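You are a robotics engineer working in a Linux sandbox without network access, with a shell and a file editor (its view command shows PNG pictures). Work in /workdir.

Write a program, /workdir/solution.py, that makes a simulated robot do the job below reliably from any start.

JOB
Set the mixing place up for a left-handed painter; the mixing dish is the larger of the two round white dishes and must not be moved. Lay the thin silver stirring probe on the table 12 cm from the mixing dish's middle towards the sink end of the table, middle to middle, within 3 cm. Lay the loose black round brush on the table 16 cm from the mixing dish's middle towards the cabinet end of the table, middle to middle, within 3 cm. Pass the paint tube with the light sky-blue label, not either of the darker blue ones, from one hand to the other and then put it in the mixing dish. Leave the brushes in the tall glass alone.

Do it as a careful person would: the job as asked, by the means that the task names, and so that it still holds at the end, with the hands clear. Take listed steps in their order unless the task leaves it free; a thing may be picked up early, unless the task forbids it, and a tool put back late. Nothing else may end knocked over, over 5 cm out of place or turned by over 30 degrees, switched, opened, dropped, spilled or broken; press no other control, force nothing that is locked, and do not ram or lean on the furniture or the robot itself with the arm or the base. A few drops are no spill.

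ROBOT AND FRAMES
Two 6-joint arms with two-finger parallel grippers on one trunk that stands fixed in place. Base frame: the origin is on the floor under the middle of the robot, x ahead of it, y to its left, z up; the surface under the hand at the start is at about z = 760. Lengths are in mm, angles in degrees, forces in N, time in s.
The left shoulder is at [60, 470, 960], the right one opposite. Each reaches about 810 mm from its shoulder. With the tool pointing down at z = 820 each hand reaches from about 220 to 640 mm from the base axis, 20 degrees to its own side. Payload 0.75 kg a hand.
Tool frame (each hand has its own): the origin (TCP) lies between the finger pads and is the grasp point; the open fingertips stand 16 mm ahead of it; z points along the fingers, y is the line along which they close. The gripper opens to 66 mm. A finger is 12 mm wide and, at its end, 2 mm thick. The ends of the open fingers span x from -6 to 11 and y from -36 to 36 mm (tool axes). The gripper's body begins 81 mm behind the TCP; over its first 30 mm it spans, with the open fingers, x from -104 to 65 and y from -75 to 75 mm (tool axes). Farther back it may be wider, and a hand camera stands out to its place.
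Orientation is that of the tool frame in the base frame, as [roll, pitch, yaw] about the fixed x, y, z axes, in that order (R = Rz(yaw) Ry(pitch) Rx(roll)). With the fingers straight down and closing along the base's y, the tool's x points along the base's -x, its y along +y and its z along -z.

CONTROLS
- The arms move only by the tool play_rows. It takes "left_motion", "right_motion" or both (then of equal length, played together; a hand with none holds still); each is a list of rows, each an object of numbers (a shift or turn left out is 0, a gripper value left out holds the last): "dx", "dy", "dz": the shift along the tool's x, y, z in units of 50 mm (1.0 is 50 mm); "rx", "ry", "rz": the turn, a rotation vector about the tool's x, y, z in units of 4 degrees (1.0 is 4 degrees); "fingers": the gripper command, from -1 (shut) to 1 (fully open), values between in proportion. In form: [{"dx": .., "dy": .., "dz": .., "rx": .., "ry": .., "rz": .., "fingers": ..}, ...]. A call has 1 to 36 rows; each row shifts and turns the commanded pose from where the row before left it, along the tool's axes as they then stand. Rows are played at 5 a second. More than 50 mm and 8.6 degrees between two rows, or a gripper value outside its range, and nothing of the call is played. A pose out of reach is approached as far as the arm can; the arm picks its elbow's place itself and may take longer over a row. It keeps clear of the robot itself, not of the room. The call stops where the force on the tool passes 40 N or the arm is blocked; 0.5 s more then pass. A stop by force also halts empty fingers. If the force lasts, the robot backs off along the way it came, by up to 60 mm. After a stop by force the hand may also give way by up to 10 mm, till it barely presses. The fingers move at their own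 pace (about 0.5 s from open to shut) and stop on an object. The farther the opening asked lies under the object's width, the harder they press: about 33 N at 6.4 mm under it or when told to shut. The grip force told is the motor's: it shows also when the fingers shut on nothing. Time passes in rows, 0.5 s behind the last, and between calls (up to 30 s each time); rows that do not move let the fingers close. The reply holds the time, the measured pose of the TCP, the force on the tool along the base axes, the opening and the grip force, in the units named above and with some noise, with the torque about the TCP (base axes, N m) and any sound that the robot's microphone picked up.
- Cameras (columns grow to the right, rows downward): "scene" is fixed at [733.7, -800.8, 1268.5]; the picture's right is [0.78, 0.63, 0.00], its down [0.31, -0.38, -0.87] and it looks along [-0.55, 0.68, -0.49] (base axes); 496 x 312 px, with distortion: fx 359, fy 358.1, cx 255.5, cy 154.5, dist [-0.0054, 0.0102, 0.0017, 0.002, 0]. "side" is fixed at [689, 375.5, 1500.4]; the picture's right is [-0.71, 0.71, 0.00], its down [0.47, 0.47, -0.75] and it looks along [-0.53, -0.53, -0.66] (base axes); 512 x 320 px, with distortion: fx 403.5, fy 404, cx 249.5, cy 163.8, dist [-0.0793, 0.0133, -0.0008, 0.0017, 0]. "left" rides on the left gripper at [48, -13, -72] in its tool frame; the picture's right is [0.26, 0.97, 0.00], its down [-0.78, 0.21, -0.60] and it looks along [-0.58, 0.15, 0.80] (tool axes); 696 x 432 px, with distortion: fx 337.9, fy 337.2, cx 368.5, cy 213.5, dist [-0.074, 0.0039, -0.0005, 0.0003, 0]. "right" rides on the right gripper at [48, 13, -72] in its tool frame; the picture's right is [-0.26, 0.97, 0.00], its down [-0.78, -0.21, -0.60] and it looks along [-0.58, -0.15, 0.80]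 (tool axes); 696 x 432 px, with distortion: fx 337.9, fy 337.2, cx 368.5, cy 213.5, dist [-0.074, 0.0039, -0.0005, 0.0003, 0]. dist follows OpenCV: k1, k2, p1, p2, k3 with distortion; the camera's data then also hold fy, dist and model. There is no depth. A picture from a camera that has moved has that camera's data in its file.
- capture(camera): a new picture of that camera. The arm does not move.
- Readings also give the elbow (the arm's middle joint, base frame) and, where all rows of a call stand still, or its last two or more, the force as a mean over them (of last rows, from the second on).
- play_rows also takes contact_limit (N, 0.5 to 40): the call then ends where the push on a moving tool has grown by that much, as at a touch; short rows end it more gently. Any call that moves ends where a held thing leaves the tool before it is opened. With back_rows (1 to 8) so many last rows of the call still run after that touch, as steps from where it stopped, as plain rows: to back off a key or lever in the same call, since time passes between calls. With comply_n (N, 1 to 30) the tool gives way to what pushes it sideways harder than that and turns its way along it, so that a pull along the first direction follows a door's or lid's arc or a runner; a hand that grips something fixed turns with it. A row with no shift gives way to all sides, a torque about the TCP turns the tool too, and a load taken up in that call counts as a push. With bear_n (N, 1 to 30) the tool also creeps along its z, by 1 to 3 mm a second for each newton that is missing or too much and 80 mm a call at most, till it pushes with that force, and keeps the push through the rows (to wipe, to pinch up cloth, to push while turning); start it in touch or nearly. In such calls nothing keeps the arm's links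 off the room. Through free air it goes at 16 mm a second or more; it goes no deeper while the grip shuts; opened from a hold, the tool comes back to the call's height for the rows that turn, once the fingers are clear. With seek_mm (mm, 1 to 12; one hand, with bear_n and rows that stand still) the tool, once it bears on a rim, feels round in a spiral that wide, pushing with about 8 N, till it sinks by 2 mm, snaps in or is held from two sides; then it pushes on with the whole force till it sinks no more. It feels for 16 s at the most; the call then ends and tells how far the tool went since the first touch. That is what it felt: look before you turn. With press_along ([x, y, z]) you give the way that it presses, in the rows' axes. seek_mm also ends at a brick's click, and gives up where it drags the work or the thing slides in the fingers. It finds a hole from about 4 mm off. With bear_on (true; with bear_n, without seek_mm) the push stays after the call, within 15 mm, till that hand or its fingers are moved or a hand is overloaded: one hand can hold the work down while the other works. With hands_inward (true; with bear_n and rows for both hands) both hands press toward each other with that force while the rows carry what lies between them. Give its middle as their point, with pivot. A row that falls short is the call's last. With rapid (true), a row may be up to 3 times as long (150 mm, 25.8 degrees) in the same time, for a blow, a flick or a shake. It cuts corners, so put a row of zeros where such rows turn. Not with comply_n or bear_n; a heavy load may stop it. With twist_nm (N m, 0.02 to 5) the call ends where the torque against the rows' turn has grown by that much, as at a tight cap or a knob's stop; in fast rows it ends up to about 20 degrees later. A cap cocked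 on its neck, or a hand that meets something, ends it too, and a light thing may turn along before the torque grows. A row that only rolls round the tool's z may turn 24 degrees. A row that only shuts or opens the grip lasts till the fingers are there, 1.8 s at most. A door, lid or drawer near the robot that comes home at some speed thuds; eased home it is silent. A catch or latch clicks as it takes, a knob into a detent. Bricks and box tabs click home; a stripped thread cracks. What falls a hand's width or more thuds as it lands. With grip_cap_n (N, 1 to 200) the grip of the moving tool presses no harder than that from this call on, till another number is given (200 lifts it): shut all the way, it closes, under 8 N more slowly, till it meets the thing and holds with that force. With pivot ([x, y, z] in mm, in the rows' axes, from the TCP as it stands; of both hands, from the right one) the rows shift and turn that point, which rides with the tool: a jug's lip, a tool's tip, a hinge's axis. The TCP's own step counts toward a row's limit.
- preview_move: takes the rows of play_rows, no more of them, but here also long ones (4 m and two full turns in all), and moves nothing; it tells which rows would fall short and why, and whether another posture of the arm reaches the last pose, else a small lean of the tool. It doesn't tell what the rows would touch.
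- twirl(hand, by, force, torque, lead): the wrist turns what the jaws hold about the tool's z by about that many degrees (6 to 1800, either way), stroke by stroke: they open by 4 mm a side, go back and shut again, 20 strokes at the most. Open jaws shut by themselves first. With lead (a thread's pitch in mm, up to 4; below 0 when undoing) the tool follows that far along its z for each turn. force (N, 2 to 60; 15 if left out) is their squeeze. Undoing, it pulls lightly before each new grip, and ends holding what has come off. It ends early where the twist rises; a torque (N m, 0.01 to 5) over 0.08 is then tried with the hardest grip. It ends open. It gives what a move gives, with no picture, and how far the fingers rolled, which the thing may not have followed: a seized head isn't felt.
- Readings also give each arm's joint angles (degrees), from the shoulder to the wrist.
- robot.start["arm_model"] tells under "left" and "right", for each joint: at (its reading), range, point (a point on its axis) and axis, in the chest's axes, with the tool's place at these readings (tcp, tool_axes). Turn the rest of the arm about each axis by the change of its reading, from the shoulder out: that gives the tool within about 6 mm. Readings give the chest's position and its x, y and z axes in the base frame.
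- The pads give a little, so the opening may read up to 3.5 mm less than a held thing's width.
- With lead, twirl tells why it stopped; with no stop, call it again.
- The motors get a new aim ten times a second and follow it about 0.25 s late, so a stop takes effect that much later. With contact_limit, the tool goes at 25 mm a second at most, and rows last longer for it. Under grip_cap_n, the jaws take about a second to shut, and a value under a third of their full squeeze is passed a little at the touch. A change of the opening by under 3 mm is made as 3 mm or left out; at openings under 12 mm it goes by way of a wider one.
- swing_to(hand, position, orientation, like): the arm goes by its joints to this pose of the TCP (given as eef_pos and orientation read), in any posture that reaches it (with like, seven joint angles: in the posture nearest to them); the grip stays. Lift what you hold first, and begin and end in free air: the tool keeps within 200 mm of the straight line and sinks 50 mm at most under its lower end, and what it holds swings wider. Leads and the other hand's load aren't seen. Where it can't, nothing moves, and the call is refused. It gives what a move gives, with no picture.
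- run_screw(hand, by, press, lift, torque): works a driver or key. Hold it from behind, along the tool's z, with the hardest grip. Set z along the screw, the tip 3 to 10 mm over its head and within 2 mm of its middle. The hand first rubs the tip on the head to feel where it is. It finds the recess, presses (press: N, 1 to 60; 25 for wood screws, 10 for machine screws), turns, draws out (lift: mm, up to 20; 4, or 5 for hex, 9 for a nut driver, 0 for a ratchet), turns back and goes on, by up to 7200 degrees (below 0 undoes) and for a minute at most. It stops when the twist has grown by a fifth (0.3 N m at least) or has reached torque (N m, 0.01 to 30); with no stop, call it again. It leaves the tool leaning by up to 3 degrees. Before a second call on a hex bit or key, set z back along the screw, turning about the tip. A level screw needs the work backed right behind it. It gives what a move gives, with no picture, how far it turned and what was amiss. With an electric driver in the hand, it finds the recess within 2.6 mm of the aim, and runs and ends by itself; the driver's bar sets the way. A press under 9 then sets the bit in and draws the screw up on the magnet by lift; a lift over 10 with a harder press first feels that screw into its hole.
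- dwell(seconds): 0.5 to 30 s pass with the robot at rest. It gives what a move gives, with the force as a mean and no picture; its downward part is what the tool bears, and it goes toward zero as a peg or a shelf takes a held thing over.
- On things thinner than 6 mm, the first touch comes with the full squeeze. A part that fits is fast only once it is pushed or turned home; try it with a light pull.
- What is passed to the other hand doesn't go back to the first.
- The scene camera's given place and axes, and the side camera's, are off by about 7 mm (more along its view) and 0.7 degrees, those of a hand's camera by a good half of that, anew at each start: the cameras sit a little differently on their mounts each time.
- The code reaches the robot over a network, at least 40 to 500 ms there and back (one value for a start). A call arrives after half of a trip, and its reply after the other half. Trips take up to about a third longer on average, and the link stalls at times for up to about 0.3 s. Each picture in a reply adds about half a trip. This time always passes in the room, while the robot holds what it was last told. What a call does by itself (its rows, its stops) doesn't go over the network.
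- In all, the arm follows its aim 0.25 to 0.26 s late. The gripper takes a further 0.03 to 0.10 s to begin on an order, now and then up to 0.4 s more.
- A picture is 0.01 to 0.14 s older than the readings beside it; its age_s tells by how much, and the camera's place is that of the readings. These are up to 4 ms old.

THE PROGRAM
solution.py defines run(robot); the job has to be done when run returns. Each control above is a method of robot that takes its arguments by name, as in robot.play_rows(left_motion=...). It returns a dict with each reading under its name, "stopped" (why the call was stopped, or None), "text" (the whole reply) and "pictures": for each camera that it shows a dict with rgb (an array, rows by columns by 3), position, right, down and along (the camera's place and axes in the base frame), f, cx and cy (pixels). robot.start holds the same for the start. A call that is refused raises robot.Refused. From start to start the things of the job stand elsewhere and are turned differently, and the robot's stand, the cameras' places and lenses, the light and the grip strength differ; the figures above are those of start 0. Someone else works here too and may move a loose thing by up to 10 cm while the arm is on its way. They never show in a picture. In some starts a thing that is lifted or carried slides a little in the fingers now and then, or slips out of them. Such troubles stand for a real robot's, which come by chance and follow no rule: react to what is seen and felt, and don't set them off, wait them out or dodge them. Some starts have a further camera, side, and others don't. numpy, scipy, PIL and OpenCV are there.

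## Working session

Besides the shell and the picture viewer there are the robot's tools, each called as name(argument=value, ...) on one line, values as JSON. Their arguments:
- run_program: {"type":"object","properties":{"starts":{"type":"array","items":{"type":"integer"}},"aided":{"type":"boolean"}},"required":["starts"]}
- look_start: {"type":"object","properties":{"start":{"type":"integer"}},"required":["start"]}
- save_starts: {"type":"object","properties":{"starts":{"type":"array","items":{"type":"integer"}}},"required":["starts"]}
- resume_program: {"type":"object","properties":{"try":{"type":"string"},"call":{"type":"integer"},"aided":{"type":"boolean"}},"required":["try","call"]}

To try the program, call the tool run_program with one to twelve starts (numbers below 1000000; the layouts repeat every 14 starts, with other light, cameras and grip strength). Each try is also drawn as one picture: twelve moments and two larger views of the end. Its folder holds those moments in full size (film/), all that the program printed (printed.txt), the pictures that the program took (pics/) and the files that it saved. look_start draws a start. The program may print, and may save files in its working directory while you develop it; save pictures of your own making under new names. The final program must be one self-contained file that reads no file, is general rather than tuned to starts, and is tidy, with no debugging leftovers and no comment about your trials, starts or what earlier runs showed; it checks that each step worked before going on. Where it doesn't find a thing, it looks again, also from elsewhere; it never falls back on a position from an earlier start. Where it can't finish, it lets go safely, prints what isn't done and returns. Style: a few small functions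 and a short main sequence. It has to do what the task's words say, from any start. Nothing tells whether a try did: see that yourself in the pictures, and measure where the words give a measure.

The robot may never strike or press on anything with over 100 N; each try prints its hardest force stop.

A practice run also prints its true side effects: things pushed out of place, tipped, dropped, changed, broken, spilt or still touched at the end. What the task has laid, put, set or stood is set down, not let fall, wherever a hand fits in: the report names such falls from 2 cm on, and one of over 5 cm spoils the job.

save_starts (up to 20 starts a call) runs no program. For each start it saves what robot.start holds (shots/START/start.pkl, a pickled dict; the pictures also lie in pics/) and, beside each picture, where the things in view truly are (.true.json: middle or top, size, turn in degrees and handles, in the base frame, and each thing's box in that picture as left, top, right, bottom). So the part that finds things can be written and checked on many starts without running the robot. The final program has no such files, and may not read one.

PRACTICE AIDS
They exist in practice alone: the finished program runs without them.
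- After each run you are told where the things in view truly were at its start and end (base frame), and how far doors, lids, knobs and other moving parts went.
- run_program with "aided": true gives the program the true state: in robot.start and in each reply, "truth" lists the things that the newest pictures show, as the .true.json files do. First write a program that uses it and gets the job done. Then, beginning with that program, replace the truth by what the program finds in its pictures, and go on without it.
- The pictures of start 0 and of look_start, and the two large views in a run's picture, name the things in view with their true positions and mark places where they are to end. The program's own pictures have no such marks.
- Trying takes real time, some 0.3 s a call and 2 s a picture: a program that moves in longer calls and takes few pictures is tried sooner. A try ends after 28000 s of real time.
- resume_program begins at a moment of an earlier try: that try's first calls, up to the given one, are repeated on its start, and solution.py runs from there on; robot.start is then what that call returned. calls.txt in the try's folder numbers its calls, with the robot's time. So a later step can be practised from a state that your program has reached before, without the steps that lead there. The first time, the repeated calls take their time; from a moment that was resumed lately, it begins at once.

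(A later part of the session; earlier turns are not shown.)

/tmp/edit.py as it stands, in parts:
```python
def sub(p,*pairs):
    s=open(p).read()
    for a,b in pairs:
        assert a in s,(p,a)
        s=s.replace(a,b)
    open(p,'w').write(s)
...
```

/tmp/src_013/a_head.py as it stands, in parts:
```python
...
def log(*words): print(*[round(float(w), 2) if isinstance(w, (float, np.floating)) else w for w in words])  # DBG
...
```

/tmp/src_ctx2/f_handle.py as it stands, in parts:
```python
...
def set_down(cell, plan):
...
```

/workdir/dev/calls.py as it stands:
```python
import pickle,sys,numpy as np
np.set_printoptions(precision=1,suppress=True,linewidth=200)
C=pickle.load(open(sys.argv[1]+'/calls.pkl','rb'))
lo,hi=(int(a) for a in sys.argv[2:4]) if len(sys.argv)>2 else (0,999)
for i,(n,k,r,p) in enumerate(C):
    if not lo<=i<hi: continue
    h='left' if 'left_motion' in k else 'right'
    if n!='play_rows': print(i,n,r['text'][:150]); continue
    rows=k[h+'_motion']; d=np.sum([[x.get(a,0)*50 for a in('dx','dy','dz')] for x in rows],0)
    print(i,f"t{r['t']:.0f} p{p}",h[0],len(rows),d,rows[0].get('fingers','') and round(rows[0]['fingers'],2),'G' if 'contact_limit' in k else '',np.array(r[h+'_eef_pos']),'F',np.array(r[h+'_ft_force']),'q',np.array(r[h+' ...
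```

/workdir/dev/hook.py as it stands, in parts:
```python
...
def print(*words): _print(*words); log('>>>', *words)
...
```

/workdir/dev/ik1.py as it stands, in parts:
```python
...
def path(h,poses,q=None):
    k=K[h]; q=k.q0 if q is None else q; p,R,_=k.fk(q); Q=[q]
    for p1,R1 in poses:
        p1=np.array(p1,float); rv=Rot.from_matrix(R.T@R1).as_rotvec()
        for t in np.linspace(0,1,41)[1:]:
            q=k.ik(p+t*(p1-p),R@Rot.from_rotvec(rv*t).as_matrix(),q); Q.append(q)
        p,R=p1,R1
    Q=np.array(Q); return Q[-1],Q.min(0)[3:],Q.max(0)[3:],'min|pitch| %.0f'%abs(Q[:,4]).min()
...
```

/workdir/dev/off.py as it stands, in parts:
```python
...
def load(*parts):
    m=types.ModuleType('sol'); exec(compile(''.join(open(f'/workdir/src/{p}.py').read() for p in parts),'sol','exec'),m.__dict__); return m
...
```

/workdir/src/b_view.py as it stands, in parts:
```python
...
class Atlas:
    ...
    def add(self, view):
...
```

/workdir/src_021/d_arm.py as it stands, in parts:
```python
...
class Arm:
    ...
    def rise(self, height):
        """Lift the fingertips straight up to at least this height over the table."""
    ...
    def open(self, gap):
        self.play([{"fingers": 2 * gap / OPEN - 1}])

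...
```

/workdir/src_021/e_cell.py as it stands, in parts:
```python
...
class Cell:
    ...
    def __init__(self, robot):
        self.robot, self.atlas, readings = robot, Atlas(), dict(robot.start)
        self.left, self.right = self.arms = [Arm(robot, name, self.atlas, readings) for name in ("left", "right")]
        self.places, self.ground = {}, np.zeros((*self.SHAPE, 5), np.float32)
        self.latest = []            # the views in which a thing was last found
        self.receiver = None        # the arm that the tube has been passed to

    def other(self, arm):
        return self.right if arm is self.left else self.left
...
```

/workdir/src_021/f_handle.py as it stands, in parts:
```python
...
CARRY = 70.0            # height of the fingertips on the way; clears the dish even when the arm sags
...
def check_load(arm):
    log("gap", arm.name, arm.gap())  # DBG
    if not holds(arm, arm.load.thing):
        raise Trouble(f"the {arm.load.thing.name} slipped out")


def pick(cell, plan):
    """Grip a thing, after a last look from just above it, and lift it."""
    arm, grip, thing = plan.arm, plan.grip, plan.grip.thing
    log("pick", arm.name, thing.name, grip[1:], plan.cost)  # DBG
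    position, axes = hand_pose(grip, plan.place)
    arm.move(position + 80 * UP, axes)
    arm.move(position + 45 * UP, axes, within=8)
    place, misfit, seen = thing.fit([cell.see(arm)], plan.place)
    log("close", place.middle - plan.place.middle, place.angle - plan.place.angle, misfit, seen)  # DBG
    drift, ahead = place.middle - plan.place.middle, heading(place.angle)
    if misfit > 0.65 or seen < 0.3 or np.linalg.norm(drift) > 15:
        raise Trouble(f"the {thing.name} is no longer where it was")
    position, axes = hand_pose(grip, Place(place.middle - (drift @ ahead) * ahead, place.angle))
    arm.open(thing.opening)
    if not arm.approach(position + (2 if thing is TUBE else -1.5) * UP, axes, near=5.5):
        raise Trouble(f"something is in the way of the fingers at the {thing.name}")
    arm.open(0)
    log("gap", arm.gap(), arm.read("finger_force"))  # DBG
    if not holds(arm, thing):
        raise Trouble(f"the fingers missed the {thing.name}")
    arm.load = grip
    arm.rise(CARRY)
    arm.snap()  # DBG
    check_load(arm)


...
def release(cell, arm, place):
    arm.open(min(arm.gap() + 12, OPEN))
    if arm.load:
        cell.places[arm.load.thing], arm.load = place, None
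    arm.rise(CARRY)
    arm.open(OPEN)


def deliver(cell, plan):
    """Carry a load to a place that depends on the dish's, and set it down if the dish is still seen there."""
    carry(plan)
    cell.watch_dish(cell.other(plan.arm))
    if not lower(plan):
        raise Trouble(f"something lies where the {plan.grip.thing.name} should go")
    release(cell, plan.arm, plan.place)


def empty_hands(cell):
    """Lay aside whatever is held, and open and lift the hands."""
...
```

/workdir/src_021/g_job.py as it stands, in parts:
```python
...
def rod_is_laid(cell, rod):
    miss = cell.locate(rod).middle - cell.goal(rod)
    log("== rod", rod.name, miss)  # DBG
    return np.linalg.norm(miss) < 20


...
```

```bash
cd /workdir && for d in 013_start36 019_start253 019_start275 021_start310 022_start319; do echo "== $d"; n=$(python dev/calls.py runs/$d | grep STOP | head -1 | cut -d' ' -f1); python dev/calls.py runs/$d $((n-5)) $((n+1)); grep -h -A3 "left the tool" runs/$d/log.txt | tail -3 | cut -c1-130; done; cat dev/moves.py; cat dev/track.py
```

```text
== 013_start36
137 t233 p39 r 2 [-0.1  2.5 14.9]   [438.8 -94.1 815.8] F [3.5 3.5 5.7] q [48.5 60.7 74.8] 46.0 
138 t235 p39 r 6 [-1.2  1.6 28.8]  G [437.9 -93.8 787.4] F [3.1 4.1 5.5] q [50.8 62.1 70.9] 46.0 
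139 t236 p39 r 1 [-0.  -0.  -1.4]   [437.8 -93.9 787. ] F [1.1 1.4 3.6] q [50.8 62.2 70.8] 46.0 
140 t237 p39 r 1 [0 0 0] -1.0  [437.7 -93.9 786.8] F [-3. -2.  5.] q [50.8 62.2 70.9] 18.2 
141 t238 p39 r 2 [ -8.    7.4 -33.5]   [439.7 -91.7 792.7] F [-0.9 -0.5 -9.3] q [50.5 61.5 71.3] 18.2 
142 t240 p39 r 3 [  6.6  -3.8 -66.3]   [437.9 -94.  860.3] F [-0.8 -0.5  0.7] q [45.  58.5 80.2] 0.0 STOP
gap left 8.2
gap left 7.9
carry left [385.3  26.4] -53.73 0 0.0
== 019_start253
102 t220 p33 l 1 [ 5.2 -1.4  1.7]   [302.8  20.3 959.9] F [-8.3  8.   2.6] q [ 17.9 121.1  50. ] 66.0 
103 t223 p34 l 3 [ 0.5  1.  31.1]   [302.7  -9.9 956.1] F [-7.4 10.7  2.9] q [ 21.7 116.   48. ] 66.0 
104 t225 p34 l 6 [-2.7  0.1 28.7]  G [305.8 -37.6 947.9] F [-5.9 11.3  3.4] q [ 26.  110.3  45.9] 66.0 
105 t226 p34 l 1 [ 0.   0.  -1.2]   [306.1 -38.  948. ] F [-0.9  2.8  4.1] q [ 26.  110.3  45.9] 66.0 
106 t228 p35 l 1 [0 0 0] -1.0  [304.2 -39.1 946.9] F [-0.7  1.2  2.2] q [ 26.  110.3  45.5] 22.3 
107 t229 p35 r 1 [0 0 0] 1.0  [282.7 -60.1 907. ] F [-0.8 -1.   0.2] q [ 22.1 129.   58.8] 65.6 STOP
gap left 0.0
>>> sky-blue tube: the sky-blue tube slipped out
locate stirring probe [427.5  65.4] -0.04 0.09 1.0
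== 019_start275
40 t89 p17 l 2 [ 3.8  1.8 21.8]   [324.6   3.7 801.6] F [ 0.7 -1.9  4.7] q [47.3 66.  66.9] 29.9 
41 t90 p17 l 6 [ 1.8 -0.2 28.8]  G [323.5   3.8 776.6] F [ 3.2 -7.3 13.1] q [49.6 66.7 63.9] 30.4 
42 t91 p17 l 1 [ 0.   0.  -5.2]   [323.5   3.9 776.6] F [ 1.6 -2.8  8.3] q [49.6 66.7 63.9] 30.4 
43 t92 p17 l 1 [0 0 0] -1.0  [323.3   4.5 776.4] F [-1.8  3.6  6.9] q [49.6 66.7 64.1] 5.8 
44 t93 p17 l 2 [ -5.3 -10.1 -33.6]   [323.8   2.5 784. ] F [ 1.5 -1.8 -8. ] q [48.8 66.7 64.2] 5.8 
45 t95 p17 l 3 [ -2.8   3.9 -64. ]   [322.3   4.4 848.2] F [-0.2 -1.1  0.6] q [43.2 64.2 72.9] 0.0 STOP
locate stirring probe [329.6   0.9] -4.56 0.06 1.0
== rod stirring probe [-37.8 -36.2]
pick left stirring probe (-10, 0, 0, 0) 0.0
== 021_start310
39 t84 p17 l 1 [2.1 1.4 5. ]   [261.5 -66.1 798.6] F [ 3.  -7.5  4.9] q [56.5 48.5 75. ] 30.0 
40 t86 p17 l 6 [ 2.6 -0.9 27.1]  G [260.9 -65.  775.2] F [-0.3 -4.  13.1] q [58.5 49.2 72.7] 30.8 
41 t87 p17 l 1 [ 0.  -0.  -5.5]   [260.9 -65.  775.2] F [-7.2 17.   5.7] q [58.5 49.2 72.8] 30.4 
42 t88 p17 l 1 [0 0 0] -1.0  [261.1 -64.9 775.2] F [-9.7 27.5  5.2] q [58.7 48.8 73.1] 5.7 
43 t89 p17 l 2 [ -6.3  -9.4 -36. ]   [261.6 -68.2 786.1] F [  4.3 -11.5  -7.4] q [57.6 48.8 73.1] 5.7 
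44 t91 p17 l 3 [ -1.1   4.3 -60.6]   [259.7 -64.1 843.7] F [-0.2  1.7  0. ] q [53.5 45.5 81.7] 0.0 STOP
locate stirring probe [304.9 -78.4] -16.61 0.1 0.85
  find (array([304.7, -78.3]), -17) [(0.1, 1.0), (0.22, 1.0), (0.33, 1.0), (0.1, 0.97), (0.42, 0.71), (0.56, 0.54)]
== rod stirring probe [ -16.  -205.3]
== 022_start319
54 t100 p19 l 6 [ 0.1  2.5 28.4]  G [322.9   1.3 773.7] F [ 1.6 -4.2 10.3] q [51.  64.5 65.6] 29.8 
55 t101 p19 l 1 [-0.  -0.  -5.1]   [322.8   1.3 773.7] F [ 0.5 -1.6  6. ] q [51.  64.5 65.6] 29.8 
56 t102 p19 l 1 [0 0 0] -1.0  [323.3   1.6 773.7] F [ 0.6 -2.3  5.3] q [51.  64.5 65.6] 5.8 
57 t103 p19 l 2 [ -5.7 -10.4 -33.7]   [324.1   0.1 781.6] F [-0.9  1.8 -7.1] q [50.4 64.  66.5] 5.8 
58 t104 p19 l 3 [  0.2   2.6 -64.3]   [322.7   2.  846.5] F [-2.1  1.9 -8.1] q [44.3 62.5 74. ] 5.8 
59 t107 p20 l 7 [-109.7  187.8    3.5]   [428.8 187.6 851.6] F [-3.9  3.7 -1.4] q [30.  87.6 63.2] 0.0 STOP
locate stirring probe [439.4 201.3] -13.58 1.0 1.0
  find (array([418.1, 170.9]), -7) [(0.15, 1.0), (0.31, 1.0), (0.33, 1.0), (0.15, 0.89), (0.39, 0.58), (0.5, 0.47)]
== rod stirring probe [-20.3 -20.5]
import pickle,sys,numpy as np
np.set_printoptions(precision=0,suppress=True,linewidth=200)
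for d in sys.argv[1:]:
    try: L=pickle.load(open(d+'/log.pkl','rb'))
    except Exception: continue
    last={}; out=[]
    for i,r in enumerate(L):
        for t in r.get('truth',[]):
            v=np.array(t['centre']); k=t['name']
            if k in last and np.linalg.norm(v-last[k][0])>10 and abs(v[2]-last[k][0][2])<3 and v[2]<800:
                out.append(f"{k}@{i}(t{r['last']['t']:.0f},prev{last[k][1]}) {v-last[k][0]}")
            last[k]=(v,i)
    print(d[5:],len(L),'; '.join(out))
import pickle,sys,numpy as np
np.set_printoptions(precision=0,suppress=True,linewidth=200)
N={'mixing dish':'D','stirring probe':'P','round brush':'B','cerulean blue tube':'T'}
for d in sys.argv[1:]:
    L=pickle.load(open(d+'/log.pkl','rb')); last={}; print('==',d)
    for i,r in enumerate(L):
        out=[]
        for t in r.get('truth',[]):
            if t['name'] in N:
                v=np.r_[t['centre'],t['yaw'],t['tilt']]; k=N[t['name']]
                if k not in last or np.abs(v-last[k])[:3].max()>(0.5 if k=='D' else 1.5): out.append(f"{k}{v.astype(int).tolist()}"); last[k]=v
        if out:
            l=r.get('last',r); print(i,list(r['pictures'])[0][0],f"t{l['t']:.0f} g{l['left_finger_gap']:.0f}/{l['right_finger_gap']:.0f}",*out)
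```

```bash
cd /workdir && cat > dev/sag.py <<'E'
import pickle,sys,glob,numpy as np
from scipy.spatial.transform import Rotation as Ro
np.set_printoptions(precision=1,suppress=True,linewidth=200)
out={}
for d in sys.argv[1:]:
    C=pickle.load(open(d+'/calls.pkl','rb')); last=None
    for n,k,r,p in C:
        if n!='play_rows': continue
        h='left' if 'left_motion' in k else 'right'
        if last and not r['stopped'] and 2<r[h+'_finger_gap']<23:
            pos=np.array(last[h+'_eef_pos']); p0=pos.copy(); R=Ro.from_euler('xyz',last[h+'_orientation'],degrees=True)
            for x in k[h+'_motion']:
                pos=pos+R.apply([x.get(a,0)*50 for a in('dx','dy','dz')]); R=R*Ro.from_rotvec([x.get(a,0)*4 for a in('rx','ry','rz')],degrees=True)
            e=np.array(r[h+'_eef_pos'])-pos; tip=e+(Ro.from_euler('xyz',r[h+'_orientation'],degrees=True).as_matrix()-R.as_matrix())[:,2]*16
            tilt=np.linalg.norm((Ro.from_euler('xyz',r[h+'_orientation'],degrees=True)*R.inv()).as_rotvec(degrees=True)[:2])
            m=pos-p0
            if pos[2]<880:
                kind='lateral' if np.hypot(*m[:2])>60 and abs(m[2])<25 else 'glide' if np.hypot(*m[:2])>60 else 'rise' if m[2]>45 else None
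                if kind: out.setdefault((kind,h,'rod' if r[h+'_finger_gap']<9.5 else 'tube'),[]).append((tip[2],tilt))
        last=r
for k,v in sorted(out.items()): v=np.array(v); print(k,len(v),'z',np.percentile(v[:,0],[0,5,50,95,100]),'tilt',np.percentile(v[:,1],[50,100]))
E
python dev/sag.py runs/019_* runs/02*_*
cat > dev/hts.py <<'E'
import pickle,sys,numpy as np
np.set_printoptions(precision=1,suppress=True,linewidth=200)
H={}
for d in sys.argv[1:]:
    for r in pickle.load(open(d+'/log.pkl','rb')):
        for t in r.get('truth',[]):
            if t['name'] in('stirring probe','round brush') and t['centre'][2]>780: H.setdefault((t['name'],t['centre'][2]>818),[]).append((t['centre'][2]-763.5,abs(t['tilt']-90) if t['tilt']>45 else t['tilt']))
for k,v in sorted(H.items()): v=np.array(v); print(k,len(v),np.percentile(v[:,0],[0,5,50,95,100]),'tilt',np.percentile(v[:,1],[50,90,100]))
print([t for t in r.get('truth',[]) if t['name']=='mixing dish'])
E
python dev/hts.py runs/019_* runs/020_*
```

```text
('glide', 'left', 'tube') 6 z [-0.4 -0.3  0.3  5.4  6.3] tilt [0.6 0.9]
('lateral', 'left', 'rod') 40 z [ 1.1  3.1  8.1 25.  25.5] tilt [1.3 2.7]
('lateral', 'left', 'tube') 39 z [-7.7 -6.9  2.  19.7 25.2] tilt [0.7 1.9]
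('lateral', 'right', 'rod') 90 z [-5.   4.8 14.9 19.1 19.8] tilt [1.8 2.5]
('rise', 'left', 'rod') 47 z [-4.8 -4.6 -1.2  1.6  2.2] tilt [0.2 0.6]
('rise', 'left', 'tube') 48 z [-4.7 -3.9 -1.4  0.5  1.5] tilt [0.3 0.7]
('rise', 'right', 'rod') 90 z [-4.  -3.3 -1.9  0.4  1.6] tilt [0.2 0.6]
('rise', 'right', 'tube') 136 z [-5.8 -4.3 -1.4  1.3  2.7] tilt [0.3 0.6]
('round brush', False) 42 [32.5 32.5 37.5 39.5 40.5] tilt [10. 26. 40.]
('round brush', True) 21 [69.5 69.5 71.5 76.5 76.5] tilt [ 9. 18. 43.]
('stirring probe', False) 87 [29.5 29.5 33.5 37.5 38.5] tilt [ 8. 31. 36.]
('stirring probe', True) 43 [67.5 68.5 71.5 74.4 75.5] tilt [ 3.  30.8 36. ]
[{'name': 'mixing dish', 'centre': [467.0, 0.0, 773.0], 'size': [104.0, 101.0, 25.0], 'yaw': -90.0, 'tilt': 0, 'foot_top_z': [760.0, 785.0]}]
```

```bash
cd /workdir && python - <<'E'
import sys; sys.path.insert(0,'/tmp')
from edit import *
sub('src/e_cell.py',
("""        self.receiver = None        # the arm that the tube has been passed to
""","""        self.receiver = None        # the arm that the tube has been passed to
        self.set_down = set()       # things whose last carry ended with a hand setting them down
"""))
sub('src/f_handle.py',
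("""    arm.load = grip
    arm.rise(CARRY)
""","""    arm.load = grip
    cell.set_down.discard(thing)
    arm.rise(CARRY)
"""),
("""should go")
    release(cell, plan.arm, plan.place)
""","""should go")
    check_load(plan.arm)
    release(cell, plan.arm, plan.place)
    cell.set_down.add(plan.grip.thing)
"""))
sub('src/g_job.py',
("    return np.linalg.norm(miss) < 20\n","    return rod in cell.set_down and np.linalg.norm(miss) < 20\n"))
E
./build.sh dev
```

```text
(no output)
```

run_program(starts=[330,331,332,333,334,335,336,337,338,339,340,341])

```text
start 330: the program ran to its end; ended at 246 s after 176 calls; force stops 0; side effects: none; picture: runs/023_start330/film.png
truly, at the start (base frame, mm): stirring probe middle [464.0, -165.0, 764.0], turned 0.0 degrees; painting table middle [600.0, -500.0, 380.0], turned -90.0 degrees; round brush middle [455.0, -315.0, 764.0], turned 0.0 degrees; cerulean blue tube middle [325.0, -292.0, 768.0], turned -155.0 degrees; mixing dish middle [374.0, 24.0, 773.0], turned -90.0 degrees; cerulean blue tube cap middle [341.0, -325.0, 770.0], turned -155.0 degrees; arylide yellow deep half pan middle [567.0, -383.0, 765.0], turned 4.0 degrees; quinacridone gold half pan middle [548.0, -440.0, 765.0], turned 12.0 degrees; quinacridone burnt orange half pan middle [564.0, -425.0, 765.0], turned -55.0 degrees; quinacridone red half pan middle [566.0, -450.0, 765.0], turned -98.0 degrees; naphthol red half pan middle [558.0, -470.0, 765.0], turned -92.0 degrees; arylide yellow deep tube middle [624.0, -386.0, 768.0], turned -105.0 degrees; alizarin crimson half pan middle [558.0, -491.0, 765.0], turned -91.0 degrees; quinacridone burnt orange tube middle [617.0, -428.0, 768.0], turned -97.0 degrees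; quinacridone red tube middle [614.0, -450.0, 768.0], turned -97.0 degrees; ultramarine blue half pan middle [557.0, -518.0, 765.0], turned -84.0 degrees
truly, at the end (base frame, mm): stirring probe middle [376.0, 143.0, 763.0], turned -1.0 degrees; painting table middle [600.0, -500.0, 380.0], turned -90.0 degrees; round brush middle [372.0, -137.0, 764.0], turned 0.0 degrees; cerulean blue tube middle [377.0, 24.0, 777.0], turned -143.0 degrees; mixing dish middle [374.0, 24.0, 773.0], turned -90.0 degrees; sponge middle [570.0, 397.0, 926.0]; cerulean blue tube cap middle [355.0, 54.0, 778.0], turned -143.0 degrees; arylide yellow deep half pan middle [567.0, -383.0, 765.0], turned 4.0 degrees; quinacridone gold half pan middle [548.0, -440.0, 765.0], turned 12.0 degrees; quinacridone burnt orange half pan middle [564.0, -425.0, 765.0], turned -55.0 degrees; quinacridone red half pan middle [566.0, -450.0, 765.0], turned -98.0 degrees; naphthol red half pan middle [558.0, -470.0, 765.0], turned -92.0 degrees; mister button middle [695.0, 190.0, 871.0], slid to -0.0 (shut 0.0, open 6.0); alizarin crimson half pan middle [558.0, -491.0, 765.0], turned -91.0 degrees; mister pump head middle [695.0, 190.0, 813.0], turned -90.0 degrees; arylide yellow deep tube middle [624.0, -386.0, 768.0], turned -105.0 degrees
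truly, parts that move: mister button slides from 0 (shut) to 6 (open) mm: -0 at the start, -0 to -0 on the way, -0 at the end
stirring probe: the stirring probe is no longer where it was
The mixing place is set up.
cpu 47 pics 43 calls 133 t 246.0

start 331: the program ran to its end; ended at 229 s after 166 calls; force stops 0; side effects: none; picture: runs/023_start331/film.png
truly, at the start (base frame, mm): stirring probe middle [471.0, -238.0, 764.0], turned 0.0 degrees; painting table middle [600.0, -500.0, 380.0], turned -90.0 degrees; round brush middle [423.0, -471.0, 764.0], turned 0.0 degrees; cerulean blue tube middle [228.0, -363.0, 768.0], turned 123.0 degrees; mixing dish middle [371.0, -80.0, 773.0], turned -90.0 degrees; cerulean blue tube cap middle [197.0, -383.0, 770.0], turned 123.0 degrees; quinacridone gold half pan middle [548.0, -440.0, 765.0], turned 12.0 degrees; quinacridone burnt orange half pan middle [564.0, -425.0, 765.0], turned -55.0 degrees; naphthol red half pan middle [558.0, -470.0, 765.0], turned -92.0 degrees; arylide yellow deep half pan middle [567.0, -383.0, 765.0], turned 4.0 degrees; quinacridone red half pan middle [566.0, -450.0, 765.0], turned -98.0 degrees; alizarin crimson half pan middle [558.0, -491.0, 765.0], turned -91.0 degrees; mister button middle [695.0, 190.0, 871.0], slid to -0.0 (shut 0.0, open 6.0); ultramarine blue half pan middle [557.0, -518.0, 765.0], turned -84.0 degrees; french ultramarine half pan middle [553.0, -542.0, 765.0], turned -84.0 degrees; mister pump head middle [695.0, 190.0, 813.0], turned -90.0 degrees
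truly, at the end (base frame, mm): stirring probe middle [370.0, 42.0, 763.0], turned 0.0 degrees; painting table middle [600.0, -500.0, 380.0], turned -90.0 degrees; round brush middle [372.0, -241.0, 764.0], turned 1.0 degrees; cerulean blue tube middle [371.0, -77.0, 776.0], turned -153.0 degrees; mixing dish middle [370.0, -79.0, 773.0], turned -90.0 degrees; quinacridone gold half pan middle [548.0, -440.0, 765.0], turned 12.0 degrees; arylide yellow deep half pan middle [567.0, -383.0, 765.0], turned 4.0 degrees; sponge middle [570.0, 397.0, 926.0]; quinacridone burnt orange half pan middle [564.0, -425.0, 765.0], turned -55.0 degrees; quinacridone red half pan middle [566.0, -450.0, 765.0], turned -98.0 degrees; naphthol red half pan middle [558.0, -470.0, 765.0], turned -92.0 degrees; alizarin crimson half pan middle [558.0, -491.0, 765.0], turned -91.0 degrees; ultramarine blue half pan middle [557.0, -518.0, 765.0], turned -84.0 degrees; arylide yellow deep tube middle [624.0, -386.0, 768.0], turned -105.0 degrees; french ultramarine half pan middle [553.0, -542.0, 765.0], turned -84.0 degrees; cerulean blue tube cap middle [354.0, -44.0, 783.0], turned -153.0 degrees
truly, parts that move: mister button slides from 0 (shut) to 6 (open) mm: -0 at the start, -0 to -0 on the way, -0 at the end; fan speed dial turns from 0 (shut) to 120 (open) degrees: 0 at the start, 0 to 0 on the way, 0 at the end; fan vanes turns from 0 (shut) to 180 (open) degrees: 0 at the start, 0 to 0 on the way, 0 at the end
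The mixing place is set up.
cpu 45 pics 40 calls 126 t 228.5

start 332: the program ran to its end; ended at 222 s after 165 calls; force stops 0; side effects: none; picture: runs/023_start332/film.png
truly, at the start (base frame, mm): stirring probe middle [335.0, -187.0, 764.0], turned 0.0 degrees; painting table middle [600.0, -500.0, 380.0], turned -90.0 degrees; round brush middle [335.0, -280.0, 764.0], turned 0.0 degrees; cerulean blue tube middle [228.0, -332.0, 768.0], turned 47.0 degrees; mixing dish middle [315.0, 18.0, 773.0], turned -90.0 degrees; cerulean blue tube cap middle [201.0, -307.0, 770.0], turned 47.0 degrees; arylide yellow deep half pan middle [567.0, -383.0, 765.0], turned 4.0 degrees; quinacridone gold half pan middle [548.0, -440.0, 765.0], turned 12.0 degrees; quinacridone burnt orange half pan middle [564.0, -425.0, 765.0], turned -56.0 degrees; quinacridone red half pan middle [566.0, -451.0, 765.0], turned -98.0 degrees; naphthol red half pan middle [558.0, -470.0, 765.0], turned -92.0 degrees; arylide yellow deep tube middle [624.0, -387.0, 768.0], turned -105.0 degrees; alizarin crimson half pan middle [558.0, -491.0, 765.0], turned -91.0 degrees; quinacridone burnt orange tube middle [617.0, -428.0, 768.0], turned -97.0 degrees; quinacridone red tube middle [614.0, -450.0, 768.0], turned -97.0 degrees; ultramarine blue half pan middle [557.0, -518.0, 765.0], turned -84.0 degrees
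truly, at the end (base frame, mm): stirring probe middle [315.0, 141.0, 763.0], turned 0.0 degrees; painting table middle [600.0, -500.0, 380.0], turned -90.0 degrees; round brush middle [315.0, -143.0, 764.0], turned 45.0 degrees; cerulean blue tube middle [317.0, 16.0, 777.0], turned -153.0 degrees; mixing dish middle [315.0, 18.0, 773.0], turned -90.0 degrees; sponge middle [570.0, 397.0, 926.0]; cerulean blue tube cap middle [300.0, 50.0, 776.0], turned -153.0 degrees; arylide yellow deep half pan middle [567.0, -383.0, 765.0], turned 4.0 degrees; quinacridone gold half pan middle [548.0, -440.0, 765.0], turned 12.0 degrees; quinacridone burnt orange half pan middle [564.0, -425.0, 765.0], turned -56.0 degrees; quinacridone red half pan middle [566.0, -451.0, 765.0], turned -98.0 degrees; naphthol red half pan middle [558.0, -470.0, 765.0], turned -92.0 degrees; ultramarine blue half pan middle [557.0, -518.0, 765.0], turned -84.0 degrees; arylide yellow deep tube middle [624.0, -387.0, 768.0], turned -105.0 degrees
truly, parts that move: mister button slides from 0 (shut) to 6 (open) mm: -0 at the start, -0 to -0 on the way, -0 at the end; fan speed dial turns from 0 (shut) to 120 (open) degrees: 0 at the start, 0 to 0 on the way, 0 at the end
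The mixing place is set up.
cpu 44 pics 40 calls 125 t 221.5

start 333: the program ran to its end; ended at 298 s after 169 calls; force stops 0; side effects: none; picture: runs/023_start333/film.png
truly, at the start (base frame, mm): stirring probe middle [443.0, -167.0, 764.0], turned 0.0 degrees; painting table middle [600.0, -400.0, 380.0], turned -90.0 degrees; round brush middle [350.0, -217.0, 764.0], turned 0.0 degrees; cerulean blue tube middle [249.0, -298.0, 768.0], turned 35.0 degrees; mixing dish middle [435.0, 69.0, 773.0], turned -90.0 degrees; cerulean blue tube cap middle [227.0, -268.0, 770.0], turned 35.0 degrees; flat brush middle [666.0, -100.0, 764.0], turned 88.0 degrees; mister button middle [695.0, 290.0, 871.0], slid to -0.0 (shut 0.0, open 6.0); mister pump head middle [695.0, 290.0, 813.0], turned -90.0 degrees
truly, at the end (base frame, mm): stirring probe middle [435.0, 189.0, 763.0], turned 0.0 degrees; painting table middle [600.0, -400.0, 380.0], turned -90.0 degrees; round brush middle [433.0, -94.0, 764.0], turned 0.0 degrees; cerulean blue tube middle [437.0, 66.0, 776.0], turned -135.0 degrees; mixing dish middle [435.0, 69.0, 773.0], turned -90.0 degrees; sponge middle [570.0, 497.0, 926.0]; cerulean blue tube cap middle [411.0, 93.0, 773.0], turned -135.0 degrees; mister button middle [695.0, 290.0, 871.0], slid to -0.0 (shut 0.0, open 6.0); mister pump head middle [695.0, 290.0, 813.0], turned -90.0 degrees; quinacridone gold half pan middle [548.0, -340.0, 765.0], turned 12.0 degrees; quinacridone burnt orange half pan middle [564.0, -325.0, 765.0], turned -55.0 degrees; arylide yellow deep half pan middle [567.0, -283.0, 765.0], turned 4.0 degrees; naphthol red half pan middle [558.0, -370.0, 765.0], turned -92.0 degrees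; quinacridone red half pan middle [566.0, -350.0, 765.0], turned -98.0 degrees; water mister middle [695.0, 290.0, 808.0], turned -90.0 degrees; alizarin crimson half pan middle [558.0, -391.0, 765.0], turned -91.0 degrees
truly, parts that move: mister button slides from 0 (shut) to 6 (open) mm: -0 at the start, -0 to -0 on the way, -0 at the end; palette tin lid turns from 0 (shut) to 182 (open) degrees: 182 at the start, 182 to 182 on the way, 182 at the end
The mixing place is set up.
cpu 43 pics 40 calls 129 t 298.0

start 334: the program ran to its end; ended at 259 s after 194 calls; force stops 0; side effects: none; picture: runs/023_start334/film.png
truly, at the start (base frame, mm): stirring probe middle [422.0, -149.0, 764.0], turned 0.0 degrees; painting table middle [600.0, -450.0, 380.0], turned -90.0 degrees; round brush middle [315.0, -251.0, 764.0], turned 0.0 degrees; cerulean blue tube middle [287.0, -193.0, 768.0], turned 157.0 degrees; mixing dish middle [418.0, 53.0, 773.0], turned -90.0 degrees; cerulean blue tube cap middle [272.0, -228.0, 770.0], turned 157.0 degrees; arylide yellow deep half pan middle [567.0, -333.0, 765.0], turned 4.0 degrees; quinacridone gold half pan middle [548.0, -390.0, 765.0], turned 12.0 degrees; quinacridone burnt orange half pan middle [564.0, -375.0, 765.0], turned -55.0 degrees; quinacridone red half pan middle [566.0, -400.0, 765.0], turned -98.0 degrees; arylide yellow deep tube middle [624.0, -336.0, 768.0], turned -105.0 degrees; naphthol red half pan middle [558.0, -420.0, 765.0], turned -92.0 degrees; flat brush middle [666.0, -150.0, 764.0], turned 88.0 degrees; quinacridone burnt orange tube middle [617.0, -378.0, 768.0], turned -97.0 degrees; alizarin crimson half pan middle [558.0, -441.0, 765.0],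 turned -91.0 degrees; mister button middle [695.0, 240.0, 871.0], slid to -0.0 (shut 0.0, open 6.0)
truly, at the end (base frame, mm): stirring probe middle [415.0, 170.0, 763.0], turned 1.0 degrees; painting table middle [600.0, -450.0, 380.0], turned -90.0 degrees; round brush middle [419.0, -110.0, 764.0], turned 1.0 degrees; cerulean blue tube middle [422.0, 52.0, 777.0], turned -138.0 degrees; mixing dish middle [418.0, 53.0, 773.0], turned -90.0 degrees; sponge middle [570.0, 447.0, 926.0]; cerulean blue tube cap middle [397.0, 80.0, 775.0], turned -138.0 degrees; arylide yellow deep half pan middle [567.0, -333.0, 765.0], turned 4.0 degrees; quinacridone gold half pan middle [548.0, -390.0, 765.0], turned 12.0 degrees; mister button middle [695.0, 240.0, 871.0], slid to -0.0 (shut 0.0, open 6.0); quinacridone burnt orange half pan middle [564.0, -375.0, 765.0], turned -55.0 degrees; mister pump head middle [695.0, 240.0, 813.0], turned -90.0 degrees; quinacridone red half pan middle [566.0, -400.0, 765.0], turned -98.0 degrees; naphthol red half pan middle [558.0, -420.0, 765.0], turned -92.0 degrees; alizarin crimson half pan middle [558.0, -441.0, 765.0], turned -91.0 degrees; water mister middle [695.0, 240.0, 808.0], turned -90.0 degrees
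truly, parts that move: mister button slides from 0 (shut) to 6 (open) mm: -0 at the start, -0 to -0 on the way, -0 at the end
stirring probe: the left hand was stopped: stopped in row 1 (left hand): the held thing left the tool; the commanded pose is now the measured one
The mixing place is set up.
cpu 50 pics 45 calls 149 t 258.8

start 335: the program ran to its end; ended at 243 s after 184 calls; force stops 0; side effects: none; picture: runs/023_start335/film.png
truly, at the start (base frame, mm): stirring probe middle [397.0, -260.0, 764.0], turned 0.0 degrees; painting table middle [650.0, -500.0, 380.0], turned -90.0 degrees; round brush middle [330.0, -523.0, 764.0], turned 0.0 degrees; cerulean blue tube middle [484.0, -254.0, 768.0], turned -14.0 degrees; mixing dish middle [468.0, -2.0, 773.0], turned -90.0 degrees; cerulean blue tube cap middle [493.0, -218.0, 770.0], turned -14.0 degrees; quinacridone gold half pan middle [598.0, -440.0, 765.0], turned 12.0 degrees; arylide yellow deep half pan middle [617.0, -383.0, 765.0], turned 4.0 degrees; quinacridone burnt orange half pan middle [614.0, -425.0, 765.0], turned -55.0 degrees; naphthol red half pan middle [608.0, -470.0, 765.0], turned -92.0 degrees; quinacridone red half pan middle [616.0, -450.0, 765.0], turned -98.0 degrees; alizarin crimson half pan middle [608.0, -491.0, 765.0], turned -91.0 degrees; ultramarine blue half pan middle [607.0, -518.0, 765.0], turned -84.0 degrees; french ultramarine half pan middle [603.0, -542.0, 765.0], turned -84.0 degrees; quinacridone burnt orange tube middle [667.0, -428.0, 768.0], turned -97.0 degrees; arylide yellow deep tube middle [674.0, -386.0, 768.0], turned -105.0 degrees
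truly, at the end (base frame, mm): stirring probe middle [466.0, 120.0, 763.0], turned 179.0 degrees; painting table middle [650.0, -500.0, 380.0], turned -90.0 degrees; round brush middle [464.0, -164.0, 764.0], turned -1.0 degrees; cerulean blue tube middle [473.0, -3.0, 776.0], turned -140.0 degrees; mixing dish middle [468.0, -2.0, 773.0], turned -90.0 degrees; sponge middle [620.0, 397.0, 926.0]; arylide yellow deep half pan middle [617.0, -383.0, 765.0], turned 4.0 degrees; quinacridone gold half pan middle [598.0, -440.0, 765.0], turned 12.0 degrees; quinacridone burnt orange half pan middle [614.0, -425.0, 765.0], turned -55.0 degrees; quinacridone red half pan middle [616.0, -450.0, 765.0], turned -98.0 degrees; cerulean blue tube cap middle [450.0, 26.0, 773.0], turned -140.0 degrees; naphthol red half pan middle [608.0, -470.0, 765.0], turned -92.0 degrees; mister button middle [745.0, 190.0, 871.0], slid to -0.0 (shut 0.0, open 6.0); alizarin crimson half pan middle [608.0, -491.0, 765.0], turned -91.0 degrees; arylide yellow deep tube middle [674.0, -386.0, 768.0], turned -105.0 degrees; mister pump head middle [745.0, 190.0, 813.0], turned -90.0 degrees
truly, parts that move: mister button slides from 0 (shut) to 6 (open) mm: -0 at the start, -0 to -0 on the way, -0 at the end
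stirring probe: the fingers missed the stirring probe
The mixing place is set up.
cpu 46 pics 42 calls 142 t 243.1

start 336: the program ran to its end; ended at 224 s after 161 calls; force stops 0; side effects: none; picture: runs/023_start336/film.png
truly, at the start (base frame, mm): stirring probe middle [365.0, -151.0, 764.0], turned 0.0 degrees; painting table middle [600.0, -500.0, 380.0], turned -90.0 degrees; round brush middle [334.0, -480.0, 764.0], turned 0.0 degrees; cerulean blue tube middle [479.0, -298.0, 768.0], turned -102.0 degrees; mixing dish middle [326.0, -37.0, 773.0], turned -90.0 degrees; cerulean blue tube cap middle [515.0, -306.0, 770.0], turned -102.0 degrees; quinacridone gold half pan middle [548.0, -440.0, 765.0], turned 12.0 degrees; arylide yellow deep half pan middle [567.0, -383.0, 765.0], turned 4.0 degrees; quinacridone burnt orange half pan middle [564.0, -425.0, 765.0], turned -55.0 degrees; naphthol red half pan middle [558.0, -470.0, 765.0], turned -92.0 degrees; quinacridone red half pan middle [566.0, -450.0, 765.0], turned -98.0 degrees; alizarin crimson half pan middle [558.0, -491.0, 765.0], turned -91.0 degrees; ultramarine blue half pan middle [557.0, -518.0, 765.0], turned -84.0 degrees; french ultramarine half pan middle [553.0, -542.0, 765.0], turned -84.0 degrees; quinacridone burnt orange tube middle [617.0, -428.0, 768.0], turned -97.0 degrees; quinacridone gold tube middle [534.0, -594.0, 766.0], turned 3.0 degrees
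truly, at the end (base frame, mm): stirring probe middle [320.0, 69.0, 763.0], turned 165.0 degrees; painting table middle [600.0, -500.0, 380.0], turned -90.0 degrees; round brush middle [326.0, -198.0, 764.0], turned 15.0 degrees; cerulean blue tube middle [333.0, -46.0, 780.0], turned -152.0 degrees; mixing dish middle [326.0, -37.0, 773.0], turned -90.0 degrees; sponge middle [570.0, 397.0, 926.0]; cerulean blue tube cap middle [316.0, -14.0, 773.0], turned -152.0 degrees; arylide yellow deep half pan middle [567.0, -383.0, 765.0], turned 4.0 degrees; quinacridone gold half pan middle [548.0, -440.0, 765.0], turned 12.0 degrees; quinacridone burnt orange half pan middle [564.0, -425.0, 765.0], turned -55.0 degrees; quinacridone red half pan middle [566.0, -450.0, 765.0], turned -98.0 degrees; naphthol red half pan middle [558.0, -470.0, 765.0], turned -92.0 degrees; alizarin crimson half pan middle [558.0, -491.0, 765.0], turned -91.0 degrees; ultramarine blue half pan middle [557.0, -518.0, 765.0], turned -84.0 degrees; arylide yellow deep tube middle [624.0, -386.0, 768.0], turned -105.0 degrees; quinacridone burnt orange tube middle [617.0, -428.0, 768.0], turned -97.0 degrees
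truly, parts that move: mister button slides from 0 (shut) to 6 (open) mm: -0 at the start, -0 to -0 on the way, -0 at the end; fan speed dial turns from 0 (shut) to 120 (open) degrees: 0 at the start, 0 to 0 on the way, 0 at the end; fan vanes turns from 0 (shut) to 180 (open) degrees: 0 at the start, 0 to 0 on the way, 0 at the end
stirring probe: the fingers missed the stirring probe
The mixing place is set up.
cpu 44 pics 37 calls 124 t 224.2

start 337: the program ran to its end; ended at 325 s after 193 calls; force stops 0; side effects: none; picture: runs/023_start337/film.png
truly, at the start (base frame, mm): stirring probe middle [423.0, -211.0, 764.0], turned 0.0 degrees; painting table middle [600.0, -450.0, 380.0], turned -90.0 degrees; round brush middle [431.0, -389.0, 764.0], turned 0.0 degrees; cerulean blue tube middle [406.0, -281.0, 768.0], turned 106.0 degrees; mixing dish middle [429.0, -56.0, 773.0], turned -90.0 degrees; cerulean blue tube cap middle [370.0, -291.0, 770.0], turned 106.0 degrees; quinacridone gold half pan middle [548.0, -390.0, 765.0], turned 12.0 degrees; arylide yellow deep half pan middle [567.0, -333.0, 765.0], turned 4.0 degrees; quinacridone burnt orange half pan middle [564.0, -375.0, 765.0], turned -55.0 degrees; naphthol red half pan middle [558.0, -420.0, 765.0], turned -92.0 degrees; quinacridone red half pan middle [566.0, -400.0, 765.0], turned -98.0 degrees; alizarin crimson half pan middle [558.0, -441.0, 765.0], turned -91.0 degrees; ultramarine blue half pan middle [557.0, -468.0, 765.0], turned -84.0 degrees; french ultramarine half pan middle [553.0, -492.0, 765.0], turned -84.0 degrees; quinacridone burnt orange tube middle [617.0, -378.0, 768.0], turned -97.0 degrees; quinacridone red tube middle [614.0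, -400.0, 768.0], turned -97.0 degrees
truly, at the end (base frame, mm): stirring probe middle [430.0, 68.0, 763.0], turned 0.0 degrees; painting table middle [600.0, -450.0, 380.0], turned -90.0 degrees; round brush middle [430.0, -217.0, 764.0], turned 0.0 degrees; cerulean blue tube middle [431.0, -53.0, 776.0], turned 137.0 degrees; mixing dish middle [429.0, -56.0, 773.0], turned -90.0 degrees; quinacridone gold half pan middle [548.0, -390.0, 765.0], turned 12.0 degrees; arylide yellow deep half pan middle [567.0, -333.0, 765.0], turned 4.0 degrees; sponge middle [570.0, 447.0, 926.0]; quinacridone burnt orange half pan middle [564.0, -375.0, 765.0], turned -55.0 degrees; quinacridone red half pan middle [566.0, -400.0, 765.0], turned -98.0 degrees; naphthol red half pan middle [558.0, -420.0, 765.0], turned -92.0 degrees; alizarin crimson half pan middle [558.0, -441.0, 765.0], turned -91.0 degrees; ultramarine blue half pan middle [557.0, -468.0, 765.0], turned -84.0 degrees; quinacridone burnt orange tube middle [617.0, -378.0, 768.0], turned -97.0 degrees; arylide yellow deep tube middle [624.0, -336.0, 768.0], turned -105.0 degrees; cerulean blue tube cap middle [406.0, -80.0, 773.0], turned 137.0 degrees
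truly, parts that move: mister button slides from 0 (shut) to 6 (open) mm: -0 at the start, -0 to -0 on the way, -0 at the end
sky-blue tube: the right hand was stopped: stopped in row 16 (right hand): the held thing left the tool; the commanded pose is now the measured one
The mixing place is set up.
cpu 51 pics 45 calls 148 t 324.4

start 338: the program ran to its end; ended at 245 s after 164 calls; force stops 0; side effects: none; picture: runs/023_start338/film.png
truly, at the start (base frame, mm): stirring probe middle [506.0, -148.0, 764.0], turned 0.0 degrees; painting table middle [600.0, -500.0, 380.0], turned -90.0 degrees; round brush middle [384.0, -376.0, 764.0], turned 0.0 degrees; cerulean blue tube middle [390.0, -284.0, 768.0], turned -30.0 degrees; mixing dish middle [321.0, 8.0, 773.0], turned -90.0 degrees; cerulean blue tube cap middle [409.0, -252.0, 770.0], turned -30.0 degrees; arylide yellow deep half pan middle [567.0, -383.0, 765.0], turned 4.0 degrees; quinacridone gold half pan middle [548.0, -440.0, 765.0], turned 12.0 degrees; quinacridone burnt orange half pan middle [564.0, -425.0, 765.0], turned -55.0 degrees; quinacridone red half pan middle [566.0, -450.0, 765.0], turned -98.0 degrees; naphthol red half pan middle [558.0, -470.0, 765.0], turned -92.0 degrees; arylide yellow deep tube middle [624.0, -386.0, 768.0], turned -105.0 degrees; alizarin crimson half pan middle [558.0, -491.0, 765.0], turned -91.0 degrees; quinacridone burnt orange tube middle [617.0, -428.0, 768.0], turned -97.0 degrees; quinacridone red tube middle [614.0, -450.0, 768.0], turned -97.0 degrees; naphthol red tube middle [612.0, -472.0, 768.0], turned -96.0 degrees
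truly, at the end (base frame, mm): stirring probe middle [320.0, 129.0, 763.0], turned 0.0 degrees; painting table middle [600.0, -500.0, 380.0], turned -90.0 degrees; round brush middle [319.0, -153.0, 764.0], turned -30.0 degrees; cerulean blue tube middle [324.0, 6.0, 776.0], turned -150.0 degrees; mixing dish middle [321.0, 8.0, 773.0], turned -90.0 degrees; sponge middle [570.0, 397.0, 926.0]; cerulean blue tube cap middle [305.0, 38.0, 773.0], turned -150.0 degrees; arylide yellow deep half pan middle [567.0, -383.0, 765.0], turned 4.0 degrees; quinacridone gold half pan middle [548.0, -440.0, 765.0], turned 12.0 degrees; quinacridone burnt orange half pan middle [564.0, -425.0, 765.0], turned -55.0 degrees; arylide yellow deep tube middle [624.0, -386.0, 768.0], turned -105.0 degrees; quinacridone burnt orange tube middle [617.0, -428.0, 768.0], turned -97.0 degrees; mister button middle [695.0, 190.0, 871.0], slid to -0.0 (shut 0.0, open 6.0)
truly, parts that move: mister button slides from 0 (shut) to 6 (open) mm: -0 at the start, -0 to -0 on the way, -0 at the end; fan speed dial turns from 0 (shut) to 120 (open) degrees: 0 at the start, 0 to 0 on the way, 0 at the end
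The mixing place is set up.
cpu 42 pics 40 calls 124 t 244.6

start 339: the program ran to its end; ended at 239 s after 163 calls; force stops 0; side effects: none; picture: runs/023_start339/film.png
truly, at the start (base frame, mm): stirring probe middle [468.0, -179.0, 764.0], turned 0.0 degrees; painting table middle [650.0, -550.0, 380.0], turned -90.0 degrees; round brush middle [425.0, -472.0, 764.0], turned 0.0 degrees; cerulean blue tube middle [401.0, -543.0, 768.0], turned -156.0 degrees; mixing dish middle [416.0, -44.0, 773.0], turned -90.0 degrees; cerulean blue tube cap middle [416.0, -577.0, 770.0], turned -156.0 degrees
truly, at the end (base frame, mm): stirring probe middle [417.0, 80.0, 763.0], turned -180.0 degrees; painting table middle [650.0, -550.0, 380.0], turned -90.0 degrees; round brush middle [418.0, -204.0, 764.0], turned 0.0 degrees; cerulean blue tube middle [420.0, -46.0, 776.0], turned -148.0 degrees; mixing dish middle [416.0, -44.0, 773.0], turned -90.0 degrees; sponge middle [620.0, 347.0, 926.0]; arylide yellow deep half pan middle [617.0, -433.0, 765.0], turned 4.0 degrees; quinacridone gold half pan middle [598.0, -490.0, 765.0], turned 12.0 degrees; quinacridone burnt orange half pan middle [614.0, -475.0, 765.0], turned -56.0 degrees; cerulean blue tube cap middle [400.0, -14.0, 774.0], turned -148.0 degrees; quinacridone red half pan middle [616.0, -501.0, 765.0], turned -98.0 degrees; naphthol red half pan middle [608.0, -520.0, 765.0], turned -92.0 degrees; arylide yellow deep tube middle [674.0, -437.0, 768.0], turned -105.0 degrees; alizarin crimson half pan middle [608.0, -541.0, 765.0], turned -91.0 degrees; quinacridone burnt orange tube middle [667.0, -478.0, 768.0], turned -97.0 degrees; quinacridone red tube middle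 [664.0, -500.0, 768.0], turned -97.0 degrees
truly, parts that move: mister button slides from 0 (shut) to 6 (open) mm: -0 at the start, -0 to -0 on the way, -0 at the end
The mixing place is set up.
cpu 44 pics 40 calls 123 t 238.6

start 340: the program ran to its end; ended at 269 s after 171 calls; force stops 0; side effects: none; picture: runs/023_start340/film.png
truly, at the start (base frame, mm): stirring probe middle [411.0, -276.0, 764.0], turned 0.0 degrees; painting table middle [600.0, -500.0, 380.0], turned -90.0 degrees; round brush middle [372.0, -516.0, 764.0], turned 0.0 degrees; cerulean blue tube middle [375.0, -444.0, 768.0], turned 176.0 degrees; mixing dish middle [476.0, 36.0, 773.0], turned -90.0 degrees; cerulean blue tube cap middle [372.0, -481.0, 770.0], turned 176.0 degrees; arylide yellow deep half pan middle [567.0, -383.0, 765.0], turned 4.0 degrees; quinacridone gold half pan middle [548.0, -440.0, 765.0], turned 12.0 degrees; quinacridone burnt orange half pan middle [564.0, -425.0, 765.0], turned -55.0 degrees; quinacridone red half pan middle [566.0, -450.0, 765.0], turned -98.0 degrees; naphthol red half pan middle [558.0, -470.0, 765.0], turned -92.0 degrees; alizarin crimson half pan middle [558.0, -491.0, 765.0], turned -91.0 degrees; ultramarine blue half pan middle [557.0, -518.0, 765.0], turned -84.0 degrees; arylide yellow deep tube middle [624.0, -386.0, 768.0], turned -105.0 degrees; quinacridone burnt orange tube middle [617.0, -428.0, 768.0], turned -97.0 degrees; quinacridone red tube middle [614.0, -450.0, 768.0], turned -97.0 degrees
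truly, at the end (base frame, mm): stirring probe middle [475.0, 157.0, 763.0], turned -180.0 degrees; painting table middle [600.0, -500.0, 380.0], turned -90.0 degrees; round brush middle [471.0, -127.0, 764.0], turned -1.0 degrees; cerulean blue tube middle [477.0, 32.0, 776.0], turned -133.0 degrees; mixing dish middle [476.0, 36.0, 773.0], turned -90.0 degrees; sponge middle [570.0, 397.0, 926.0]; mister button middle [695.0, 190.0, 871.0], slid to -0.0 (shut 0.0, open 6.0); mister pump head middle [695.0, 190.0, 813.0], turned -90.0 degrees; arylide yellow deep half pan middle [567.0, -383.0, 765.0], turned 4.0 degrees; cerulean blue tube cap middle [450.0, 57.0, 773.0], turned -133.0 degrees; quinacridone gold half pan middle [548.0, -440.0, 765.0], turned 12.0 degrees; quinacridone burnt orange half pan middle [564.0, -425.0, 765.0], turned -55.0 degrees; water mister middle [695.0, 190.0, 808.0], turned -90.0 degrees; quinacridone red half pan middle [566.0, -450.0, 765.0], turned -98.0 degrees; arylide yellow deep tube middle [624.0, -386.0, 768.0], turned -105.0 degrees; naphthol red half pan middle [558.0, -470.0, 765.0], turned -92.0 degrees
truly, parts that move: mister button slides from 0 (shut) to 6 (open) mm: -0 at the start, -0 to -0 on the way, -0 at the end; fan speed dial turns from 0 (shut) to 120 (open) degrees: 0 at the start, 0 to 0 on the way, 0 at the end
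stirring probe: the stirring probe is no longer where it was
The mixing place is set up.
cpu 43 pics 42 calls 129 t 268.5

start 341: the program ran to its end; ended at 236 s after 166 calls; force stops 0; side effects: none; picture: runs/023_start341/film.png
truly, at the start (base frame, mm): stirring probe middle [464.0, -268.0, 763.0], turned 1.0 degrees; painting table middle [650.0, -550.0, 380.0], turned -90.0 degrees; round brush middle [450.0, -429.0, 764.0], turned 0.0 degrees; cerulean blue tube middle [455.0, -318.0, 768.0], turned -12.0 degrees; mixing dish middle [411.0, -99.0, 773.0], turned -90.0 degrees; cerulean blue tube cap middle [463.0, -282.0, 770.0], turned -12.0 degrees; quinacridone gold half pan middle [598.0, -490.0, 765.0], turned 12.0 degrees; quinacridone burnt orange half pan middle [614.0, -475.0, 765.0], turned -56.0 degrees; naphthol red half pan middle [608.0, -520.0, 765.0], turned -92.0 degrees; arylide yellow deep half pan middle [617.0, -433.0, 765.0], turned 4.0 degrees; quinacridone red half pan middle [616.0, -501.0, 765.0], turned -98.0 degrees; alizarin crimson half pan middle [608.0, -541.0, 765.0], turned -91.0 degrees; ultramarine blue half pan middle [607.0, -568.0, 765.0], turned -84.0 degrees; french ultramarine half pan middle [603.0, -592.0, 765.0], turned -84.0 degrees; quinacridone gold tube middle [584.0, -644.0, 766.0], turned 3.0 degrees; sap green half pan middle [605.0, -612.0, 765.0], turned -92.0 degrees
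truly, at the end (base frame, mm): stirring probe middle [411.0, 21.0, 763.0], turned 0.0 degrees; painting table middle [650.0, -550.0, 380.0], turned -90.0 degrees; round brush middle [410.0, -263.0, 764.0], turned 15.0 degrees; cerulean blue tube middle [413.0, -102.0, 777.0], turned -147.0 degrees; mixing dish middle [411.0, -99.0, 773.0], turned -90.0 degrees; sponge middle [620.0, 347.0, 926.0]; arylide yellow deep half pan middle [617.0, -433.0, 765.0], turned 4.0 degrees; quinacridone gold half pan middle [598.0, -490.0, 765.0], turned 12.0 degrees; quinacridone burnt orange half pan middle [614.0, -475.0, 765.0], turned -56.0 degrees; quinacridone red half pan middle [616.0, -501.0, 765.0], turned -98.0 degrees; naphthol red half pan middle [608.0, -520.0, 765.0], turned -92.0 degrees; alizarin crimson half pan middle [608.0, -541.0, 765.0], turned -91.0 degrees; cerulean blue tube cap middle [392.0, -71.0, 775.0], turned -147.0 degrees; arylide yellow deep tube middle [674.0, -437.0, 768.0], turned -105.0 degrees; ultramarine blue half pan middle [607.0, -568.0, 765.0], turned -84.0 degrees; quinacridone burnt orange tube middle [667.0, -478.0, 768.0], turned -97.0 degrees
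truly, parts that move: mister button slides from 0 (shut) to 6 (open) mm: -0 at the start, -0 to -0 on the way, -0 at the end
The mixing place is set up.
cpu 44 pics 40 calls 126 t 235.6
```

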